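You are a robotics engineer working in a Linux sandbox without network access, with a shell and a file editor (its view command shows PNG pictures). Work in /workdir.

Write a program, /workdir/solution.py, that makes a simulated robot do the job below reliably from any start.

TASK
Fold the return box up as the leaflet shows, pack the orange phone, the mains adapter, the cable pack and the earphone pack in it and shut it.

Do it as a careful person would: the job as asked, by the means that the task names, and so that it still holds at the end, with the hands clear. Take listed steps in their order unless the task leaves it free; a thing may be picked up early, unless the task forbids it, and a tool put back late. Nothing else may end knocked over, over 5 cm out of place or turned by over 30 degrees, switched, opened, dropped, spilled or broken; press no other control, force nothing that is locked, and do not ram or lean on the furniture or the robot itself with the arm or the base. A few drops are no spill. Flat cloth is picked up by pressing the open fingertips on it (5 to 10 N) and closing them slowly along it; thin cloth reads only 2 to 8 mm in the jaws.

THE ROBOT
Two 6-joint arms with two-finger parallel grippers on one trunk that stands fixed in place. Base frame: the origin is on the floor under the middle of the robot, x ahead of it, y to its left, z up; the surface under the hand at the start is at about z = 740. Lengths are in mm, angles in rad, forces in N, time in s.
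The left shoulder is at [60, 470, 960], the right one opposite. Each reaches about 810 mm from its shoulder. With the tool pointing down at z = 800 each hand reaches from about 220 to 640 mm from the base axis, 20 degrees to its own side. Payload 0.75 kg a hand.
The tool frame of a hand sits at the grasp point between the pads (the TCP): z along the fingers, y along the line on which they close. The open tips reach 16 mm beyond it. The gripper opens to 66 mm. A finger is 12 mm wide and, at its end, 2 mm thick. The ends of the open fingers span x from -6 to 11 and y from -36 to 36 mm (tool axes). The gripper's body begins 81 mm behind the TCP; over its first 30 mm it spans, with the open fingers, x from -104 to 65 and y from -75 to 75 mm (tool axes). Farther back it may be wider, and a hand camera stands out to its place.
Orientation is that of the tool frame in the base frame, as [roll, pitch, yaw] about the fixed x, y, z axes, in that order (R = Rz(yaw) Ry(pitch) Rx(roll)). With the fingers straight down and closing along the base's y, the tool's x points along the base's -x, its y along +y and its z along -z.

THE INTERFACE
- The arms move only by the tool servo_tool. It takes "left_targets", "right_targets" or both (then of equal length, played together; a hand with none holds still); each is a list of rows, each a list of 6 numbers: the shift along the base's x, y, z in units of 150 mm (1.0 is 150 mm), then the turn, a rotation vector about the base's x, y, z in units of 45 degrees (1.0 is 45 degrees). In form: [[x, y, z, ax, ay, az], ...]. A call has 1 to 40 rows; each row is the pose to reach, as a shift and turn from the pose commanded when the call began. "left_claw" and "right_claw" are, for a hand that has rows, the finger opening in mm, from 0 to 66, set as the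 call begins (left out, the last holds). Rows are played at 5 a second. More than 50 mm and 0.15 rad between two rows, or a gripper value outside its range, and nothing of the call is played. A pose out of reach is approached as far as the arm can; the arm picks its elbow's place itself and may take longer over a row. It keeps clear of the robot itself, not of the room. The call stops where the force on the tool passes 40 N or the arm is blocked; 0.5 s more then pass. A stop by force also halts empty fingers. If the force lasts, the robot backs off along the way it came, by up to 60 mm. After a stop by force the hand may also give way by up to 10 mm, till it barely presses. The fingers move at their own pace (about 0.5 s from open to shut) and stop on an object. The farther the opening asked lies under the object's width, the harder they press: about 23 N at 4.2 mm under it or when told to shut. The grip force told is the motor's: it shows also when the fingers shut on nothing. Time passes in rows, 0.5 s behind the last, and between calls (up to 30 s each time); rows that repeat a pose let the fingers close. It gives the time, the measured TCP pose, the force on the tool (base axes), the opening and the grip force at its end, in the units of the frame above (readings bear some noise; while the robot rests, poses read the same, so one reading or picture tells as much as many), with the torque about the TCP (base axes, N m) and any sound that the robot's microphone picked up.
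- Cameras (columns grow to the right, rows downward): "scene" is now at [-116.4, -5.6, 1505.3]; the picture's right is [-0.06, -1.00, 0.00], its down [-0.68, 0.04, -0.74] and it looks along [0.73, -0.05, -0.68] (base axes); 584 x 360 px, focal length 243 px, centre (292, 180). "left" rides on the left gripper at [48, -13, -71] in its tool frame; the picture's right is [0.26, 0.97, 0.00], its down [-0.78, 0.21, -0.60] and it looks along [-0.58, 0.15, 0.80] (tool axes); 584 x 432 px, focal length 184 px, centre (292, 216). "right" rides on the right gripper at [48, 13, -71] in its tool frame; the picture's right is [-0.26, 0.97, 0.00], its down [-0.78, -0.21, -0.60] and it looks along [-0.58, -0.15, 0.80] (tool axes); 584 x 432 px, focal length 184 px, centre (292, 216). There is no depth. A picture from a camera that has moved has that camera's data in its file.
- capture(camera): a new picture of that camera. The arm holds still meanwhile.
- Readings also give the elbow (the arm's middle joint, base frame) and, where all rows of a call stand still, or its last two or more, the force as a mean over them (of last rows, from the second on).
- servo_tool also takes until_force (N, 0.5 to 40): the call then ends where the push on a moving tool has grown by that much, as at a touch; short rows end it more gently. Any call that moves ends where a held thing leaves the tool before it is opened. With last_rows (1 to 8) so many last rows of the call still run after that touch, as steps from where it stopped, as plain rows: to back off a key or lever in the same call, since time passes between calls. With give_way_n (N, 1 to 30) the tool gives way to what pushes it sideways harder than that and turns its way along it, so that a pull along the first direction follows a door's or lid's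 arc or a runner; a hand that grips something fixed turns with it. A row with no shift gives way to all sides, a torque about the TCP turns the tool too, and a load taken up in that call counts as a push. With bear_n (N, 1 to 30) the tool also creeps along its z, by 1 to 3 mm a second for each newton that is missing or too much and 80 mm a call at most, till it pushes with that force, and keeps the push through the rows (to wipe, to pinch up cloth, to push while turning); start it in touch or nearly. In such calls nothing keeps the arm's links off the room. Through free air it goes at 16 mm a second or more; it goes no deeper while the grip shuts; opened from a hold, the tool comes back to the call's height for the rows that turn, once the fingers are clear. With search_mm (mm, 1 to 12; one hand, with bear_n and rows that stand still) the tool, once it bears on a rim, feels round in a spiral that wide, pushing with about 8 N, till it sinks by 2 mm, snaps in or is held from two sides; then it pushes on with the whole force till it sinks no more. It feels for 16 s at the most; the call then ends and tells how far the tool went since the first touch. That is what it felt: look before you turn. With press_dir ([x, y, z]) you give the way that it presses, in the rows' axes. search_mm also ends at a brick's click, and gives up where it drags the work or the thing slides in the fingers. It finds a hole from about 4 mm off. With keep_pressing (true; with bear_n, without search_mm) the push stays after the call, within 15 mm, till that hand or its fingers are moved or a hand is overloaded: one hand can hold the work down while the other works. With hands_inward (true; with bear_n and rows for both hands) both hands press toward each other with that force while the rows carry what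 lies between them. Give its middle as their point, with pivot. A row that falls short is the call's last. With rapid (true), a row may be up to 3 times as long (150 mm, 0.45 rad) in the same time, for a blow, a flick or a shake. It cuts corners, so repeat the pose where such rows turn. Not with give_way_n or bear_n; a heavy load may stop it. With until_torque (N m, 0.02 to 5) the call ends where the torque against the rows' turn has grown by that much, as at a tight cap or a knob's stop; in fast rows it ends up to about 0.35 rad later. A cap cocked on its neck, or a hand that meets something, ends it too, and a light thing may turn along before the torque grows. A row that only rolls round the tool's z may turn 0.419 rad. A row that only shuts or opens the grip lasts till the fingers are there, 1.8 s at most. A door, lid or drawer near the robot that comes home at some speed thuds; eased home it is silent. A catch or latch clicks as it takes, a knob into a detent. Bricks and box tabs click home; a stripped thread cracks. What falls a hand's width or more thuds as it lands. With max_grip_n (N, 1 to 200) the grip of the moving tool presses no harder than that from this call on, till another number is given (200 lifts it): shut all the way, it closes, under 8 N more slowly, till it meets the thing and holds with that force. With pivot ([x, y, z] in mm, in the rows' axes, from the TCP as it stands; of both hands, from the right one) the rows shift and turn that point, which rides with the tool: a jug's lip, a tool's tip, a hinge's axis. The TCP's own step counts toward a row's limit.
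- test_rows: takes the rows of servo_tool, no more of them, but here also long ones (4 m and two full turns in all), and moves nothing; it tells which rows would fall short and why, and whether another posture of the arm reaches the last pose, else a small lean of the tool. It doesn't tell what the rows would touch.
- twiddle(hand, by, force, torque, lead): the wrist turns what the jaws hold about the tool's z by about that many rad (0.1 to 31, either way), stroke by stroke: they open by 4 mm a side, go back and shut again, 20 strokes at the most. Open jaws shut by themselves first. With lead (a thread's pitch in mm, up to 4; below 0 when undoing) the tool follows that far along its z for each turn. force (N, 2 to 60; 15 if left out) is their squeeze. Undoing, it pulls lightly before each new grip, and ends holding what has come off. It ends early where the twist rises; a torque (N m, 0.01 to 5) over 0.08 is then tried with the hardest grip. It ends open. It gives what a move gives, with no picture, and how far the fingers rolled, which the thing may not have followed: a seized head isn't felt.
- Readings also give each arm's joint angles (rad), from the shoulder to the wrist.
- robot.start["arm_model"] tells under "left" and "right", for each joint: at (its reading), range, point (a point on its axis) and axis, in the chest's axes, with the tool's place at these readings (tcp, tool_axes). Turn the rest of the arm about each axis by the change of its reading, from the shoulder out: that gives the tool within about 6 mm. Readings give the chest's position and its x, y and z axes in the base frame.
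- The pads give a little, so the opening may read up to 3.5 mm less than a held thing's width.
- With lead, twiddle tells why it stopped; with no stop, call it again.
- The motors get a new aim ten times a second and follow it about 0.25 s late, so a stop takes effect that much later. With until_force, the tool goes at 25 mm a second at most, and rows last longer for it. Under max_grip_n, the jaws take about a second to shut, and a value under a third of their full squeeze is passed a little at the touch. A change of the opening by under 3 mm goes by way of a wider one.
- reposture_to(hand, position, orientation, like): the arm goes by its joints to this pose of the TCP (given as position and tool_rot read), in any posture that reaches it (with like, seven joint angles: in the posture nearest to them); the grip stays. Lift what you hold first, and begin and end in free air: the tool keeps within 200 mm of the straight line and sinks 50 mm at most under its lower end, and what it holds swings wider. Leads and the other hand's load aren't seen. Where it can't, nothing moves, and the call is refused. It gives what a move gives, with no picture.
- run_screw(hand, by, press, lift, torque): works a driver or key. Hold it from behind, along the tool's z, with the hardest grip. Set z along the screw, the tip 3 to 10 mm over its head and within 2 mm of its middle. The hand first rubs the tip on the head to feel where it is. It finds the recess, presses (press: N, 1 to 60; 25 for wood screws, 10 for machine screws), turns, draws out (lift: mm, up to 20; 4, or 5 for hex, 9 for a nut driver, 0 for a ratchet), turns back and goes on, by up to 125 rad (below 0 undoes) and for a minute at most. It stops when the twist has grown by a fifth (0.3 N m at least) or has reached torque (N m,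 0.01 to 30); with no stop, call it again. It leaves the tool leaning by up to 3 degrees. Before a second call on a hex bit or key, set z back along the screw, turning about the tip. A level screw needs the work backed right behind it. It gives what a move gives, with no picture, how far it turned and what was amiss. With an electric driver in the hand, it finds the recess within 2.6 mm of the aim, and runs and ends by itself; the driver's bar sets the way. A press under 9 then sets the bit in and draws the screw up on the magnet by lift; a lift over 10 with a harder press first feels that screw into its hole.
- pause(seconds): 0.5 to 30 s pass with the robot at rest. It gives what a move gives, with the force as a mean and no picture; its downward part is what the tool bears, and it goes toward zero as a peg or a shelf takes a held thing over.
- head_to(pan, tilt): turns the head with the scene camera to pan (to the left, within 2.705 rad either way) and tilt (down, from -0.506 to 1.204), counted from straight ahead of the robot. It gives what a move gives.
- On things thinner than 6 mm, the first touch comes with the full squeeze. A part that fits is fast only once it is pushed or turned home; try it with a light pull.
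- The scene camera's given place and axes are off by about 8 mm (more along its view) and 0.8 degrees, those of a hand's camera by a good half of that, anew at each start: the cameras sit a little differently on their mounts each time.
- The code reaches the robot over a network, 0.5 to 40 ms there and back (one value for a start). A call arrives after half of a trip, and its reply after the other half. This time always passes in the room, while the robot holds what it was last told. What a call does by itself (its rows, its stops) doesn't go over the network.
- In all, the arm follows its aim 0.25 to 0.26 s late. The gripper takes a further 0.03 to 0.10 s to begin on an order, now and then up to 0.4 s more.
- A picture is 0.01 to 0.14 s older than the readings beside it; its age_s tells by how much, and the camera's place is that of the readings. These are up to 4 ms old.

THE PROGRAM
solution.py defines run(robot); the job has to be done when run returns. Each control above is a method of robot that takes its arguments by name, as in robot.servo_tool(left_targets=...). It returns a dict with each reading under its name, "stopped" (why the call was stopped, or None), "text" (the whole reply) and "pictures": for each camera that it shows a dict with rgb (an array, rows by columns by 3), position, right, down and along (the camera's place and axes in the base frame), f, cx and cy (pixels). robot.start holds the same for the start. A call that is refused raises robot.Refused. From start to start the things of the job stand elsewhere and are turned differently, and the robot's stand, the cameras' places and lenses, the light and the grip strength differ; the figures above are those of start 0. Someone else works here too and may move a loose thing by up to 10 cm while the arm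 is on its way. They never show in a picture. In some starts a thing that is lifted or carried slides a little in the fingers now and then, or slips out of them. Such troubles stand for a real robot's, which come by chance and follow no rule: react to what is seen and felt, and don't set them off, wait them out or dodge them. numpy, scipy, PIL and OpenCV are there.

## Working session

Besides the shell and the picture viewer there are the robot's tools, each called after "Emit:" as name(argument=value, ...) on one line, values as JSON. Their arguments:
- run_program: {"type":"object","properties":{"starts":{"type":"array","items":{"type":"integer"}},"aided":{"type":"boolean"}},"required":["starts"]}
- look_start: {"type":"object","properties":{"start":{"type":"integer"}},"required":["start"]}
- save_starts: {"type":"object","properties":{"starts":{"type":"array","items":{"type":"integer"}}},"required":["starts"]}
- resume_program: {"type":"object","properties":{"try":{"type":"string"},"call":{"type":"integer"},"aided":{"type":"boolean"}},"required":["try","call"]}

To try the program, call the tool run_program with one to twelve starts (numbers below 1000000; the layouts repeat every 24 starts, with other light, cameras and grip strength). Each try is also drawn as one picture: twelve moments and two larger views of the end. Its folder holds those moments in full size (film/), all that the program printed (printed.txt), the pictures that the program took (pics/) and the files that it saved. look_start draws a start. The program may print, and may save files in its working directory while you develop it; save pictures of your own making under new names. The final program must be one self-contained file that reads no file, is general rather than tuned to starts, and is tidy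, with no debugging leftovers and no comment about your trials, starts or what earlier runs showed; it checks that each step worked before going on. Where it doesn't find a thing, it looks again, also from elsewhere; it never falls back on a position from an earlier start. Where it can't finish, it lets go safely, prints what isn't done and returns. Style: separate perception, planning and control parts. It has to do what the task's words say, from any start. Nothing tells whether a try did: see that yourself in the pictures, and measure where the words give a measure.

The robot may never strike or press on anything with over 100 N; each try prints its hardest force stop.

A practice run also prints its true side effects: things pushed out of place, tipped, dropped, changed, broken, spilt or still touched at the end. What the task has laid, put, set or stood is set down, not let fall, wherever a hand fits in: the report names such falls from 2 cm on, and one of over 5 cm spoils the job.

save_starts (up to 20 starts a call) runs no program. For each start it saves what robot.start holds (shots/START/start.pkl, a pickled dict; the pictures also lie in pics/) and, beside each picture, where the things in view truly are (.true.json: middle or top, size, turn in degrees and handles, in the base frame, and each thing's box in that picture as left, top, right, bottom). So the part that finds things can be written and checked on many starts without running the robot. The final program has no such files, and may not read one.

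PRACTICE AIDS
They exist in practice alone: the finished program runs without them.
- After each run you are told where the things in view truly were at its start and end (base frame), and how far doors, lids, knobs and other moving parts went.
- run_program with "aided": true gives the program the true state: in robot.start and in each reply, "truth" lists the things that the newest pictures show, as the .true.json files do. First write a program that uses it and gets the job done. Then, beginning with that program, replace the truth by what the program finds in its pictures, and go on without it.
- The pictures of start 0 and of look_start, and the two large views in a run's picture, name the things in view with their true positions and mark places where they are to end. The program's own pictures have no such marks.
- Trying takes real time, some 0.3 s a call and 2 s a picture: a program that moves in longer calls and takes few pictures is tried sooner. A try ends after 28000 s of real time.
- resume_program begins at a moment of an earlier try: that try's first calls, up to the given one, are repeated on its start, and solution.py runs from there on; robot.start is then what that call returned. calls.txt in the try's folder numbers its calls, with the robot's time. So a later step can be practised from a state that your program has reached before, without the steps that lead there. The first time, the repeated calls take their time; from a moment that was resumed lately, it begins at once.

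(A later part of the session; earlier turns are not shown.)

```bash
cd /workdir && ls && wc -l src/*.py && cat src/folder.py
```

```text
a.txt
b.txt
boxposes.pkl
cal.pkl
cal1.py
cal2.py
dev_solution.py
dry.py
ed.py
ident.py
ident2.py
ident3.py
ident4.py
last.sh
lg.py
lt.py
o.sh
old_solution.py
pics
pv.py
ra.py
rp.py
runs
s.sh
shots
show.py
solution.py
src
src_old
src_old2
start0
t1.py
t2.py
t3.py
t4.py
t5.py
t6.py
t7.py
tcal.py
tcv.py
tf.py
tflex.py
ti0.py
ti1.py
ti2.py
ti3.py
ti4.py
ti5.py
tq.py
tr.py
ts.py
tv.py
v
   101 src/blank.py
    23 src/clash.py
   229 src/ctl.py
    32 src/dev.py
    42 src/devjob.py
    74 src/devrun.py
    27 src/exp1.py
    97 src/eyes.py
   326 src/folder.py
   148 src/hands.py
   162 src/job.py
   164 src/kin.py
   156 src/layout.py
    53 src/model0.py
    33 src/opt.py
   104 src/packer.py
   223 src/plan.py
    22 src/plot.py
    24 src/rec.py
   471 src/see.py
   175 src/things.py
  2686 total
from hands import *


class Folder:
    """Folds the blank and shuts the box. The front hand is the one on the side of the front wall."""

    def __init__(self, hands):
        self.hands, self.arms, self.box = hands, hands.arms, hands.box
        self.front, self.back = HANDS[::int(self.box.mirror)]
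        self.tops = {}

    def angles(self, names):
        return [self.box.angles[name] for name in names]

    def top_for(self, name, usual, want, most):
        """How far to bend a crease: the usual angle first, and then as much more as it fell short."""
        if name in self.tops and self.box.angles[name] > want / 2:
            usual = max(usual, min(self.tops[name] + (want - self.box.angles[name]) / CREASE_KEEPS, most))
        self.tops[name] = usual
        return usual

    def drag_blank(self, goal):
        """Both hands press on the flat blank and slide it."""
        hands = self.hands
        holds = {self.front: hold_stance(0, -108, (0, -25), 8), self.back: hold_stance(0, 160, (0, 20), 8)}
        hands.travel({h: s.but(25 * UP) for h, s in holds.items()})
        hands.look(self.front)
        hands.land(holds)
        hands.play({h: [s.but(push=s.push / 2), s] for h, s in holds.items()})
        paths = {h: [hands.pose(h, s, place) for place in slide_path(self.box.place, goal, 6.0)] for h, s in holds.items()}
        push = {h: holds[h].push + 7 * unit(path[-1][:3, 3] - self.arms[h].goal[:3, 3]) * [1, 1, 0] for h, path in paths.items()}
        self.box.moved_to(goal, 10.0)
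        self.arms.follow(paths, push=push)
        for hand in HANDS:
            self.arms[hand].settle()

    def prise(self, hand, edge, top, grip):
        """One finger comes down beside an edge; as the fingers close, its pad takes hold and lifts the edge."""
        hands, arm, flat = self.hands, self.arms[hand], np.zeros(len(top))
        hands.land({hand: edge.stance(flat, gap=5.0)}, depth=14.0)
        hands.nudge(hand, [-edge.outward * min(k, 8) for k in range(2, 18, 2)], 0, max_grip_n=grip)
        shift = (hands.tip(hand) - edge.corner(flat)) * [1, 1, 0]
        rows = [s.but(shift) for s in edge.prise(flat, top, grip, arm.opening)]
        for name, angle in zip(edge.names, top):
            self.box.expect(name, 0.3 * angle, 20.0 if angle == max(top) else 5.0)
        hands.stance[hand] = rows[0]
        hands.work(hand, rows)
        hands.nudge(hand, np.zeros((10, 3)))
        hands.set_fingers(hand, WIDE, 2, max_grip_n=200)
        hands.go({hand: edge.stance(np.array(top) * 0.6, gap=14.0).but(15 * UP)}, 10.0)

    def see_edge(self, hand, edge):
        """Look at an edge's panels, from ever farther off till their angles are clear."""
        beside = edge.stance(np.zeros(len(edge.names)), gap=14.0).but(20 * UP)
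        for distance in (45.0, 90.0, 140.0):
            self.hands.travel({hand: beside.back(distance)}, 50.0)
            self.hands.look(hand)
            if self.box.knows(edge.names):
                return
        raise Trouble(f"the {edge.names[-1]} is not seen clearly")

    def lift_edge(self, hand, edge, top, height, grip):
        """Prise at an edge till it stands this high off the table."""
        for count in range(7):
            if count:
                self.prise(hand, edge, top, grip)
            self.see_edge(hand, edge)
            if edge.corner(self.angles(edge.names))[2] > height:
                return
        raise Trouble(f"the {edge.names[-1]} does not lift")

    def fold_edge(self, hand, edge, top, ramp=RAMP):
        """Lift a panel by its free edge, and bend it far enough over for the crease to take a set."""
        hands, (name,) = self.hands, edge.names
        self.lift_edge(hand, edge, [34.0], 6.0, 10.0)
        rest = self.box.angles[name]
        rows = edge.sweep([[rest], [top]], ramp)
        hands.travel({hand: edge.stance([rest], 10.0, 8.0)}, 20.0 if rest < 25 else 60.0, 6.0)
        self.box.expect(name, rest_after(top - 10), 20.0)
        for ear in carried_by(name)[1:]:
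            self.box.expect(ear, -14.0, 8.0)
        hands.play({hand: [rows[0].but(edge.outward * 3, push=-2 * UP)] + rows}, rest=3)
        self.arms.wait(4)
        back = int(0.5 * len(rows) * top / (top - rest)) + 2
        hands.play({hand: [s.but(push=(0, 0, 0), opening=rows[-1].opening) for s in rows[::-1][1:back]]}, touch=[hand])
        hands.rise([hand], 85.0)
        hands.look(hand)

    def fold_side(self, side):
        name = f"{side} side"
        if side == "near":
            self.hands.hold(self.back, hold_stance(-45, 32, (0, 42)))
            self.fold_edge(self.front, Edge([name], 8 * EY, (0, -25)), self.top_for(name, 151, 86, 170))
        else:
            self.hands.hold(self.front, hold_stance(40, 15, (0, -35)))
            self.fold_edge(self.back, Edge([name], 45 * EY, (0, 36)), self.top_for(name, 165, 88, 180))

    def swing_ear(self, hand, name, top):
        def swing():
            return ear_swing(name, self.box.angles[PANELS[name].parent] + 2, self.box.angles[name], top)

        hands = self.hands
        hands.approach(hand, swing()[0], 55.0)
        rows = swing()
        hands.go({hand: rows[0]}, 12.0)
        self.box.expect(name, rest_after(top - 5), 20.0)
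        self.box.expect(PANELS[name].parent, self.box.angles[PANELS[name].parent] - 3, 4.0)
        hands.work(hand, rows, 3)
        self.arms.wait(4)
        hands.play({hand: rows[-2:-11:-1]}, touch=[hand])
        hands.rise([hand], 85.0)
        hands.look(hand)

    def fold_front_ears(self, names):
        self.hands.hold(self.back, hold_stance(0, 105, (0, 25)), 16.0)
        for name in names:
            self.swing_ear(self.front, name, self.top_for(name, 146, 85, 165))
        for side in SIDES:
            self.square_side(side)

    def square_side(self, side):
        """Working the ears has pulled the side outward; leaning out, it would hold them too high."""
        hands, hand, rows = self.hands, self.front, side_push(side)
        hands.travel({hand: rows[0]})
        hands.work(hand, rows[1:] + rows[-1:] * 4, 9)
        hands.play({hand: rows[::-1]})
        self.box.expect(f"{side} side", 85.0, 4.0)
        hands.rise([hand], 85.0)
        hands.look(hand)

    def fold_back_ears(self, names):
        """They must stand square, or the back wall jams on their tips."""
        if self.box.angles["front wall"] > 60:
            self.grip_wall()
        else:
            self.hands.hold(self.front, hold_stance(0, -108, (0, -25)), 16.0)
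        for name in names:
            self.swing_ear(self.back, name, self.top_for(name, 164, 93, 172))
        if not self.hands.holder:
            self.let_wall_go()

    def raise_front(self):
        hands, hand, edge = self.hands, self.front, Edge(FRONT, 0 * EY, (8, 0))
        self.lift_edge(hand, edge, [0.0, 25.0, 22.0], 3.0, 9.0)
        rows = plough(edge, 110.0, 78.0, 108.0)
        hands.travel({hand: rows[0].but(22 * UP)}, 25.0)
        hands.land({hand: rows[0]})
        for name, angle, spread in zip(FRONT, [50.0] + self.angles(FRONT[1:]), (20.0, 5.0, 4.0)):
            self.box.expect(name, angle, spread)
        hands.work(hand, rows)
        self.arms.wait(3)
        hands.play({hand: [s.but(push=(0, 0, 0)) for s in rows[:-12:-1]]}, touch=[hand])
        hands.go({hand: hands.stance[hand].but(-25 * EY + 20 * UP)})

    def roll_front(self):
        """Roll the inner wall over and draw it in against the ears."""
        hands, hand, rest = self.hands, self.front, self.angles(FRONT)
        rows = roll_over(rest) if sum(rest[1:]) < 75 else roll_again(rest[0])
        hands.travel({hand: rows[0].but(-9 * EY + 5 * UP)}, 110.0)
        for name, angle, spread in zip(FRONT, (50, 35, 45), (8, 5.9, 25)):
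            self.box.expect(name, angle, spread)
        hands.guide(hand, rows, 9.0, 5.0)
        for name, angle, spread in zip(FRONT, (52, 48, 62), (8, 5.9, 5.9)):
            self.box.expect(name, angle, spread)
        hands.guide(hand, reach_behind())
        hands.work(hand, pinch_wall(), 1)

    def seat_tabs(self):
        """The pinching fingers slide down and drag the tabs into their slots; shut, they then press on the wall's ridge."""
        hands, hand = self.hands, self.front
        hands.set_fingers(hand, 0.0)
        if self.arms[hand].opening > 13:
            raise Trouble("the inner wall does not come in")
        hands.nudge(hand, [-UP * min(k, 14) for k in range(2, 22, 2)], 0, max_grip_n=8)
        x, y, _ = hands.tip(hand)
        hands.set_fingers(hand, 24.0, max_grip_n=200)
        self.arms[hand].settle()
        hands.play({hand: [Stance((x, y + 4, z), (0, 0), EX, opening=24.0) for z in (15, 30, 48, 65)]})
        presses = [(62, 0), (59, 0), (56, 0)] + [(52, force) for force in (4, 8, 12, 16, 20, 24, 24, 12)] + [(55, 0), (65, 0)]
        for along, inward in ((0, 7), (0, 4), (54, 7), (-54, 7)):
            if self.clicks() == 1 or not (self.clicks() or along):
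                hands.go({hand: Stance((along, y + inward, 65), (0, 0), EX)}, rest=2)
                hands.play({hand: [Stance((along, y + inward, z), (0, 0), EX, push=-force * UP) for z, force in presses]})

    def clicks(self):
        return self.arms.heard.count("click")

    def fold_front(self):
        hands = self.hands
        hands.hold(self.back, hold_stance(0, 42, (0, 44)).but(opening=30.0))
        if self.box.angles["front wall"] < 40:
            self.raise_front()
        hands.travel({self.front: Stance((0, -150, 110), (8, -10), EX, opening=WIDE)})
        hands.look(self.front)
        if self.box.angles["front wall"] < 35 or not self.box.knows(FRONT[:1]):
            raise Trouble("the front wall is not seen to rise")
        self.roll_front()
        self.seat_tabs()
        if self.clicks():
            for name, angle in LOCKED.items():
                self.box.expect(name, angle, 8.0 if name == "front wall" else 2.0)

    def grip_wall(self):
        hands, hand = self.hands, self.front
        hands.approach(hand, wall_grip(), 50.0)
        hands.go({hand: wall_grip()}, 10.0)
        hands.play({hand: [wall_grip(0.0)]}, rest=3, touch=[hand])
        if not 3 < self.arms[hand].opening < 14:
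            raise Trouble("the front wall is not in the grip")

    def let_wall_go(self):
        self.hands.set_fingers(self.front, wall_grip().opening)

    def slide_box(self, goal):
        self.grip_wall()
        path = [self.hands.pose(self.front, wall_grip(0.0), place) for place in slide_path(self.box.place, goal, 10.0)]
        self.box.moved_to(goal, 9.0)
        self.arms.follow({self.front: path}, touch=[self.front])
        self.let_wall_go()

    def crease_wing(self, side):
        name = f"{side} wing"
        if side == "near":
            self.hands.hold(self.back, hold_stance(-60, 220, (0, 42)))
            self.fold_edge(self.front, Edge([name], 0 * EY, (0, -30)), self.top_for(name, 175, 96, 182))
        else:
            self.hands.hold(self.front, hold_stance(0, 172, (0, -43)))
            self.fold_edge(self.back, Edge([name], 28 * EY, (0, 40)), self.top_for(name, 167, 96, 182))

    def crease_flap(self):
        """The flap stays short of square: pressing on the front wall, it will keep the lid shut."""
        self.hands.hold(self.front, hold_stance(0, 172, (0, -43)))
        self.fold_edge(self.back, Edge(["flap"], 0 * EY, (10, 0), 24.0), self.top_for("flap", 122, 68, 135), 30.0)

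    def lift_by_flap(self):
        hands, hand = self.hands, self.back
        back, flap = self.angles(["back wall", "flap"])
        hands.approach(hand, on_flap(back, flap, 30.0), 45.0)
        back, flap = self.angles(["back wall", "flap"])
        hands.go({hand: on_flap(back, flap, 30.0)}, 10.0)
        rows = [on_flap(b, f, 0.0, pull) for b, f, pull in blend([(back, flap, 0), (back + 4, flap - 2, 5), (42, flap - 9, 5)], 7.0)]
        hands.play({hand: rows[:1] * 3}, touch=[hand])
        self.box.expect("back wall", 19.0, 9.0)
        self.box.expect("lid", 1.0, 3.0)
        hands.work(hand, rows, 3)
        self.arms.wait(3)
        hands.play({hand: rows[-2:4:-1] + [on_flap(20, flap, 36.0)] * 3}, touch=[hand])
        hands.go({hand: on_flap(20, flap, 36.0).but((0, -20, 45))})
        hands.look(hand)

    def raise_back(self):
        hands, hand = self.hands, self.back
        self.grip_wall()
        if self.box.angles["back wall"] < 12:
            self.lift_by_flap()
        if self.box.angles["back wall"] < 10:
            raise Trouble("the lid does not lift")
        rows = push_lid([(6, 0), (20, 20), (92, 20)])
        hands.travel({hand: rows[0].but(60 * EY)}, 150.0 + 2 * max(0.0, self.box.angles["back wall"] - 20))
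        self.box.expect("back wall", 44.0, 14.0)
        self.box.expect("lid", 7.0, 5.0)
        hands.work(hand, rows, 2)
        self.arms.wait(4)
        hands.play({hand: rows[:4:-1]}, touch=[hand])
        hands.go({hand: rows[5].but(60 * EY)})
        self.let_wall_go()

    def bring_lid(self):
        """The back hand pushes the lid over, while the front one keeps the box from sliding."""
        hands, front, back = self.hands, self.front, self.back
        hands.approach(front, backstop(-1).but(-15 * EY), 60.0, 120.0)
        wall, lid = self.angles(["back wall", "lid"])
        rows = (push_lid([(wall - 6, lid), (92, 24)], along=110.0) + push_lid([(92, 30), (91, 38)], along=90.0)
                + push_lid([(91, 45)], along=70.0) + push_lid([(90, 52), (89, 64)], along=55.0))
        hands.go({front: backstop(-1).but(-8 * EY)}, 12.0)
        hands.go({front: backstop(-1)}, 5.0)
        hands.travel({back: rows[0].but(60 * EY)}, 240.0)
        hands.work(back, rows, 3)
        self.box.expect("back wall", 89.0, 2.0)
        self.box.expect("lid", 62.0, 8.0)

    def tuck_flap(self):
        """The front hand takes over the lid, bends the flap in and lowers it behind the front wall."""
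        hands, front, back = self.hands, self.front, self.back
        hands.go({front: backstop(-1).but((0, -60, 10))})
        hands.travel({front: astride_corner(62, self.box.angles["flap"], 5.0).but((0, -35, 25))}, 135.0)
        hands.look(front)
        lid, flap = self.angles(["lid", "flap"])
        hands.go({front: astride_corner(lid - 1, flap, 5.0)}, 8.0)
        hands.go({back: hands.stance[back].but((0, 70, 10))})
        hands.travel({back: backstop(1).but(12 * EY)}, 70.0)
        hands.go({back: backstop(1).but(-1 * EY)}, 5.0, touch=[back])
        for lid, bend in ((64, flap + 5), (64, 90), (64, 104), (64, 118), (68, 118), (72, 118), (76, 116), (79, 114)):
            hands.play({front: [astride_corner(lid, bend, push=3.0)]}, touch=[front])
        hands.play({front: lower_lid()}, touch=[front])
        self.arms.wait(2)

    def press_lid(self):
        hands, hand = self.hands, self.front
        press = Stance((0, -45, 51), (0, -25), EY, opening=WIDE, lowest=True)
        hands.travel({hand: press.but(50 * UP)}, 100.0)
        hands.go({hand: press}, 6.0, touch=[hand])
        hands.play({hand: [press.but(push=-8 * UP)]}, rest=2)
        self.arms.wait(4)

    def lid_slope(self):
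        return sum(self.angles(["back wall", "lid"]))

    def shut(self):
        """A lid that stays nearly down has its flap in, and only needs pressing."""
        try:
            if self.lid_slope() < 160:
                self.bring_lid()
                self.tuck_flap()
            else:
                self.hands.travel({self.back: backstop(1).but(4 * EY)}, 120.0)
            self.press_lid()
            self.hands.go({self.back: backstop(1).but(25 * EY)})
            self.hands.rise(HANDS, 150.0)
        finally:
            self.box.expect("back wall", 75.0, 14.0)
            self.box.expect("lid", 70.0, 22.0)
            self.box.expect("flap", 80.0, 5.5)

    def inspect_lid(self):
        self.hands.approach(self.front, backstop(-1).but(-25 * EY), 60.0, 120.0)
```

```bash
cd /workdir && cat src/hands.py src/ctl.py
```

```text
from ctl import *
from layout import *


class Hands:
    """Plays stances, given in the box's frame, on the two arms."""

    def __init__(self, arms, eyes):
        self.arms, self.eyes, self.box = arms, eyes, eyes.box
        self.level = {hand: 0.0 for hand in HANDS}
        self.stance = {}
        self.holder, self.press = None, np.zeros(3)

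    def pose(self, hand, stance, place=None):
        arm = self.arms[hand]
        pose, arm.contact = stance.pose(self.box.place if place is None else place, hand)
        return raised(pose, self.level[hand])

    def tip(self, hand):
        """Where the working fingertip is, in the box's frame."""
        arm = self.arms[hand]
        point = np.array([arm.contact[0], np.sign(arm.contact[1]) * arm.opening / 2, arm.contact[2]])
        return apply(inverse(self.box.place) @ arm.pose(), point) - self.level[hand] * UP

    def look(self, hand, shift=3.0):
        if self.eyes.look(hand, shift) is False:
            raise Trouble("the box is not where it was")

    def nudge(self, hand, shifts, claw=None, **options):
        self.arms.nudge(hand, np.array(shifts, float) @ self.box.place[:3, :3].T, claw, **options)

    def set_fingers(self, hand, opening, rows=3, **options):
        self.nudge(hand, np.zeros((rows, 3)), opening, **options)
        self.stance[hand] = self.stance[hand].but(opening=opening)

    def play(self, stances, rest=1, touch=()):
        """One row for each stance. A hand that holds the blank leans against the other's push."""
        stances = dict(stances)
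        if self.holder and self.holder not in stances:
            (rows,), hold = stances.values(), self.stance[self.holder]
            stances[self.holder] = [hold.but(push=self.press - 0.7 * s.push * [1, 1, 0]) for s in rows]
        count = max(len(row) for row in stances.values())
        cuts = [i for i in range(1, count) if any(row[i].opening != row[i - 1].opening for row in stances.values())]
        for first, end in zip([0] + cuts, cuts + [count]):
            part = {h: row[first:end] for h, row in stances.items()}
            paths = {h: [] if h == self.holder else [self.pose(h, s) for s in row] for h, row in part.items()}
            push = {h: [self.box.place[:3, :3] @ s.push for s in row] for h, row in part.items()}
            claws = {h: row[0].opening for h, row in part.items() if row[0].opening != self.stance[h].opening}
            self.stance.update({h: row[-1] for h, row in part.items()})
            self.arms.follow(paths, claws, push, touch, rest if end == count else 0)

    def work(self, hand, stances, group=4):
        """Play stances in touch with the card, with a short halt after every few."""
        for first in range(0, len(stances), group):
            self.play({hand: stances[first:first + group]}, rest=0, touch=[hand])

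    def guide(self, hand, stances, press=14.0, shove=10.0):
        """Play row by row, and lean against whatever keeps the fingertip off its path."""
        arm, axes, extra = self.arms[hand], self.box.place[:3, :3], np.zeros(3)
        for stance in stances:
            self.play({hand: [stance.but(push=stance.push + axes.T @ extra)]}, rest=0, touch=[hand])
            error = apply(arm.goal, arm.contact) - apply(arm.pose(), arm.contact)
            stiffness = np.linalg.inv(arm.compliance())
            if (extra + 0.6 * stiffness @ error)[2] < -press:
                error[2] = 0.0
            extra = np.clip(extra + 0.6 * stiffness @ error, [-shove, -shove, -press], [shove, shove, 4.0])

    def go(self, stances, speed=30.0, **options):
        claws = {h: s.opening for h, s in stances.items() if s.opening != self.stance[h].opening}
        self.stance.update(stances)
        self.arms.go({h: self.pose(h, s) for h, s in stances.items()}, speed, claws=claws, **options)

    def ease(self):
        """The holding hand lets up by degrees, so that it does not drag the blank."""
        arm, self.holder = self.arms[self.holder], None
        arm.settle()
        self.arms.follow({arm.hand: []}, push={arm.hand: [arm.push * part for part in (0.8, 0.6, 0.45, 0.3, 0.15, 0)]},
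                         touch=[arm.hand], rest=5)

    def rise(self, hands, height):
        """Raise the hands till their lowest fingertips are at least that far over the table."""
        if self.holder in hands:
            self.ease()
        lows = {h: apply(self.arms[h].goal, block(TIP_X, (-WIDE / 2, WIDE / 2), TIP_Z))[:, 2].min() for h in hands}
        goals = {h: raised(self.arms[h].goal, TABLE_Z + height - low) for h, low in lows.items() if low < TABLE_Z + height - 1}
        if goals:
            self.arms.go(goals, 20.0)

    def travel(self, stances, height=85.0, speed=12.0):
        """Up, across and down again to the stances, without their push."""
        self.rise(stances, height)
        overs = {h: self.pose(h, s.but(max(0.0, height - s.tip[2]) * UP)) for h, s in stances.items()}
        self.arms.go(overs, claws={h: s.opening for h, s in stances.items()})
        self.stance.update(stances)
        if any(s.tip[2] < height for s in stances.values()):
            self.go(stances, speed)

    def approach(self, hand, stance, over, height=85.0):
        """Go to so many mm over a stance and look at the box from there."""
        self.travel({hand: stance.but(over * UP)}, height)
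        self.look(hand)

    def land(self, stances, depth=16.0):
        """From just above, bring the fingertips down on what lies at the stances."""
        self.go({h: s.but(7 * UP) for h, s in stances.items()}, 6.0)
        for hand in self.arms.touch_down(list(stances), depth):
            wanted = self.pose(hand, stances[hand])
            error = (apply(self.arms[hand].pose(), self.arms[hand].contact) - apply(wanted, self.arms[hand].contact))[2]
            if error + self.level[hand] > 9:
                raise Trouble("a finger came down on something")
            self.level[hand] = float(np.clip(self.level[hand] + error, -4, 4))

    def hold(self, hand, stance, press=23.0):
        """Press the blank down with one hand; the push stays till that hand is moved."""
        self.travel({hand: stance.but(22 * UP)})
        self.land({hand: stance})
        arm, push = self.arms[hand], 0.8 * press
        for _ in range(4):
            self.arms.follow({hand: []}, push={hand: -push * UP}, rest=2)
            lack = press - arm.force[2]
            if abs(lack) < 2.5:
                break
            push = min(push + 1.2 * lack, 2 * press)
        self.holder, self.press, self.stance[hand] = hand, arm.push, stance
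        self.box.loosen(4.0)

    def park(self):
        """Take both hands out of the scene camera's way."""
        if self.holder:
            self.rise([h for h in HANDS if h != self.holder], 100.0)
        self.rise(HANDS, 100.0)
        self.arms.go(PARKING, 45.0, claws={hand: WIDE for hand in HANDS}, max_grip_n=200)
        self.level = {hand: 0.0 for hand in HANDS}

    def withdraw(self):
        """After trouble: let go, draw both hands back along their fingers and park them."""
        self.holder, self.arms.carrying = None, False
        for _ in range(4):
            try:
                for arm in self.arms.arm.values():
                    arm.settle()
                    claws = {arm.hand: min(arm.opening + 10, WIDE)} if arm.grip > 3 and arm.opening > 1.5 else {}
                    self.arms.follow({arm.hand: []}, claws, touch=[arm.hand], rest=2, max_grip_n=200)
                    if arm.goal[2, 3] < TABLE_Z + 150:
                        self.arms.go({arm.hand: arm.goal @ frame(None, (0, 0, -45))}, 10.0)
                return self.park()
            except Trouble as trouble:
                print("While drawing back:", trouble)
import re
from kin import *

ROW_UNITS = np.array([150.0] * 3 + [np.pi / 4] * 3)
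STIFFNESS = np.array([140.0, 380.0, 320.0, 20.0, 55.0, 15.0])


class Arm:
    """One soft arm: what it reads, what it was told, and how far it trails."""

    def __init__(self, start, hand):
        self.hand = hand
        self.chain = Chain(start, hand)
        self.offsets = np.zeros(6)
        self.q = self.chain.zero.copy()
        self.read(start)
        self.slip = np.zeros(6)
        self.contact = np.array([4.0, 0.0, 16.0])
        self.trail = np.r_[np.zeros(6), np.ones(6), 2.9, 1.5, 10.0, 10.0]
        self.doubt = np.diag(np.r_[[4.0] * 3, [0.01] * 3, [0.5, 0.2, 0.3, 0.6, 0.6, 0.6], 0.8, 1.5, 15, 15] ** 2)
        self.told = self.command(self.q, self.slip)
        self.goal = self.pose()
        self.push = np.zeros(3)
        self.free = True

    def read(self, reply):
        h = self.hand
        self.q, _ = self.chain.solve(read_pose(reply, h), np.array(reply[h + "_joint angles"])[self.chain.used])
        self.opening = reply[h + "_gripper_width"]
        self.force = np.array(reply[h + "_contact_force"])
        self.grip = reply[h + "_finger_force"]

    def pose(self):
        """Best estimate of where the tool truly is."""
        return self.chain.forward(self.q + self.offsets)[0]

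    def recalibrate(self, offsets):
        """Take new joint errors without moving the arm."""
        q = self.chain.solve(self.goal, self.q + self.offsets)[0] - self.offsets
        self.offsets = offsets.copy()
        self.goal = self.chain.forward(q + offsets)[0]

    def shapes(self):
        """The hand's and the arm's convex parts in the base frame."""
        links = []
        tool, _ = self.chain.forward(self.q + self.offsets, links)
        joints, cube = [*links[0][[1, 2, 4]], apply(tool, [0, 0, -160])], block((-32, 32), (-32, 32), (-32, 32))
        return ([apply(tool, part) for part in hand_parts(self.opening)]
                + [np.vstack([a + cube, b + cube]) for a, b in zip(joints, joints[1:])])

    def compliance(self):
        """How far the tool gives way, in mm for each newton."""
        jac = self.chain.forward(self.q)[1][:3]
        return jac @ np.diag(1e-3 / STIFFNESS) @ jac.T

    def weight_torques(self, q):
        links = []
        tool, jac = self.chain.forward(q, links)
        points, axes = links
        masses = ((0.8, (points[1] + points[2]) / 2, 1), (0.7, (points[2] + points[4]) / 2, 3),
                  (0.2, points[4], 4), (0.75, apply(tool, [-5, 0, -110]), 5))
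        torques = np.zeros(6)
        for mass, centre, last in masses:
            torques[:last + 1] -= 9.81e-3 * mass * np.cross(axes, centre - points)[:last + 1, 2]
        return torques, tool, jac

    def lead_terms(self, q, slip):
        """How the command must lead the joints at q, as a linear map of the trail figures."""
        torques, tool, jac = self.weight_torques(q)
        friction = np.array([3, 6, 3, 4, 5, 4]) + np.array([0, 2, 1.7, 0, 0, 0]) * np.abs(torques)
        joints = np.c_[np.diag(friction * slip), -np.diag(torques)[:, 1:5]] * 1e-3
        return joints, tool, jac

    def command(self, q, slip, push=np.zeros(3)):
        """The pose to tell so that the joints come to q and the tool presses with push."""
        joints, tool, jac = self.lead_terms(q, slip)
        wrench = np.r_[push, np.cross(tool[:3, :3] @ self.contact, push)]
        lead = joints @ self.trail[6:] + jac.T @ wrench * 1e-3 / STIFFNESS
        return displaced(self.chain.forward(q + lead)[0], self.trail[:6])

    def learn(self, moved):
        """Refine the trail figures from a move that ended in free air."""
        joints, _, jac = self.lead_terms(self.q, self.slip)
        terms = np.c_[np.eye(6), jac @ joints]
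        error = difference(self.told, self.command(self.q, self.slip))
        band = np.array([3, 16, 9, 4, 5, 4]) * 1e-3
        loose = np.where(np.abs(moved) > 0.02, 0.15, 1.0) * band
        noise = jac @ np.diag(loose ** 2) @ jac.T + np.diag(np.r_[[0.5] * 3, [0.004] * 3] ** 2)
        self.doubt[:6, :6] += np.diag(np.r_[[0.4] * 3, [0.001] * 3] ** 2)
        gain = self.doubt @ terms.T @ np.linalg.inv(terms @ self.doubt @ terms.T + noise)
        self.trail += gain @ error
        self.doubt -= gain @ terms @ self.doubt

    def settle(self):
        """Take the place where the tool rests as its goal."""
        self.goal = frame(self.goal[:3, :3], self.pose()[:3, 3])

    def lose_track(self):
        """After a stop the arm is told to stay where it is."""
        self.slip = np.zeros(6)
        self.told = self.command(self.q, self.slip)
        self.doubt[:6, :6] += np.diag(np.r_[[3.0] * 3, [0.01] * 3] ** 2)
        self.goal, self.push, self.free = self.pose(), np.zeros(3), False


def line(start, goal, speed=30.0):
    """Poses from start to goal, one for each row, speed in mm a row."""
    step = difference(goal, start)
    count = int(max(np.linalg.norm(step[:3]) / speed, np.linalg.norm(step[3:]) / min(0.11, speed / 100))) + 1
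    return [displaced(start, step * (i + 1) / count) for i in range(count)]


class Arms:
    """Plays paths of true tool poses on both arms."""

    def __init__(self, robot):
        self.robot = robot
        self.arm = {h: Arm(robot.start, h) for h in HANDS}
        self.carrying, self.heard = False, ""

    def __getitem__(self, hand):
        return self.arm[hand]

    def follow(self, paths, claws=None, push=None, touch=(), rest=1, **extras):
        """Play the paths together. Hands in touch, or with a push, end against something."""
        push = push or {}
        count = max([len(p) for p in paths.values()] + [1]) + rest
        commands, moved = {}, {}
        for hand in paths:
            arm = self.arm[hand]
            path = [arm.chain.within_reach(pose, arm.contact) for pose in paths[hand]] or [arm.goal]
            path += [path[-1]] * (count - len(path))
            pushes = np.atleast_2d(np.array(push.get(hand, np.zeros(3)), float))
            q, slip, commands[hand] = arm.q.copy(), arm.slip.copy(), []
            if not arm.free:
                q = arm.chain.solve(arm.goal, q + arm.offsets)[0] - arm.offsets
            marks = q.copy()
            for i, pose in enumerate(path):
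                solved, miss = arm.chain.solve(pose, q + arm.offsets)
                if miss > 1.0:
                    raise Trouble(f"the {hand} hand cannot reach {pose[:3, 3].round()}")
                change = solved - arm.offsets - q
                marks = np.where(change * slip < 0, q, marks)
                slip = np.clip(slip + change / 0.002, -1, 1)
                q = q + change
                wanted = pushes[min(i, len(pushes) - 1)]
                force = wanted if i else (arm.push + wanted) / 2 if count > 1 else wanted
                commands[hand].append(arm.command(q, slip, force))
            moved[hand] = (q - marks, slip, path[-1], wanted)
        self.play(commands, claws or {}, extras)
        for hand, (travel, slip, goal, wanted) in moved.items():
            arm = self.arm[hand]
            arm.slip, arm.goal, arm.push = slip, goal, wanted
            arm.free = hand not in touch and not wanted.any()
            if arm.free:
                arm.learn(travel)

    def take(self, reply):
        for arm in self.arm.values():
            arm.read(reply)
        self.heard += str(reply.get("heard") or "")

    def wait(self, seconds):
        self.take(self.robot.pause(seconds=seconds))

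    def play(self, commands, claws, extras):
        """Send the commanded poses. A stop that only tells of card leaving the fingers is played through."""
        for hand in commands:
            commands[hand] = [self.arm[hand].told] + commands[hand]
        dense = {hand: [] for hand in commands}
        for i in range(1, len(next(iter(commands.values())))):
            steps = {h: difference(c[i], c[i - 1]) for h, c in commands.items()}
            parts = int(max(max(np.linalg.norm(s[:3]) / 49, np.linalg.norm(s[3:]) / 0.147) for s in steps.values())) + 1
            for hand, step in steps.items():
                dense[hand] += [displaced(commands[hand][i - 1], step * (k + 1) / parts) for k in range(parts)]
        first = 0
        while first < len(next(iter(dense.values()))):
            call, count = dict(extras), 40
            for hand, poses in dense.items():
                turns = [np.linalg.norm(difference(p, self.arm[hand].told)[3:]) for p in poses[first:first + 40]]
                count = min([count] + [i for i, turn in enumerate(turns) if turn > 2.6])
            for hand, poses in dense.items():
                arm, chunk = self.arm[hand], poses[first:first + count]
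                call[hand + "_targets"] = [(difference(p, arm.told) / ROW_UNITS).tolist() for p in chunk]
                arm.told = chunk[-1]
                if hand in claws and first == 0:
                    call[hand + "_claw"] = float(claws[hand])
            reply = self.robot.servo_tool(**call)
            self.take(reply)
            stopped = reply["stopped"]
            if stopped:
                for hand in dense:
                    self.arm[hand].lose_track()
                if "left the tool" in stopped and not self.carrying:
                    row = re.search(r"in row (\d+)", stopped)
                    first += int(row.group(1)) - 1 if row else 0
                    return self.play({h: poses[min(first, len(poses) - 1):] for h, poses in dense.items()}, claws, extras)
                raise Trouble(stopped)
            first += count

    def nudge(self, hand, shifts, claw=None, **extras):
        """Shift the commanded pose as it stands, so that a press on something lasts."""
        arm = self.arm[hand]
        rows = [displaced(arm.told, np.r_[shift, 0, 0, 0][:6]) for shift in shifts]
        self.play({hand: rows}, {} if claw is None else {hand: claw}, extras)
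        arm.free = False

    def go(self, goals, speed=30.0, **options):
        self.follow({h: line(self.arm[h].goal, g, speed) for h, g in goals.items()}, **options)

    def touch_down(self, hands, depth=25.0):
        """Lower the hands in short steps until each rests on something; tell which do."""
        first = {h: self.arm[h].goal[2, 3] for h in hands}
        steps = {h: float(np.clip(3.5 / np.linalg.inv(self.arm[h].compliance())[2, 2], 1.2, 3.0)) for h in hands}
        moving, landed, lags = list(hands), [], {h: [] for h in hands}
        while moving:
            self.follow({h: [raised(self.arm[h].goal, -steps[h])] for h in moving},
                        touch=moving, rest=0)
            for hand in list(moving):
                arm = self.arm[hand]
                lags[hand].append((arm.pose()[2, 3] - arm.goal[2, 3], arm.force[2]))
                lag, force = np.array(lags[hand]).T
                if len(lag) > 2 and lag[-1] - lag[-3] > 1.4 * steps[hand] and force[-1] > 9.5:
                    landed.append(hand)
                if hand in landed or first[hand] - arm.goal[2, 3] > depth:
                    moving.remove(hand)
        for hand in landed:
            self.arm[hand].settle()
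        return landed
```

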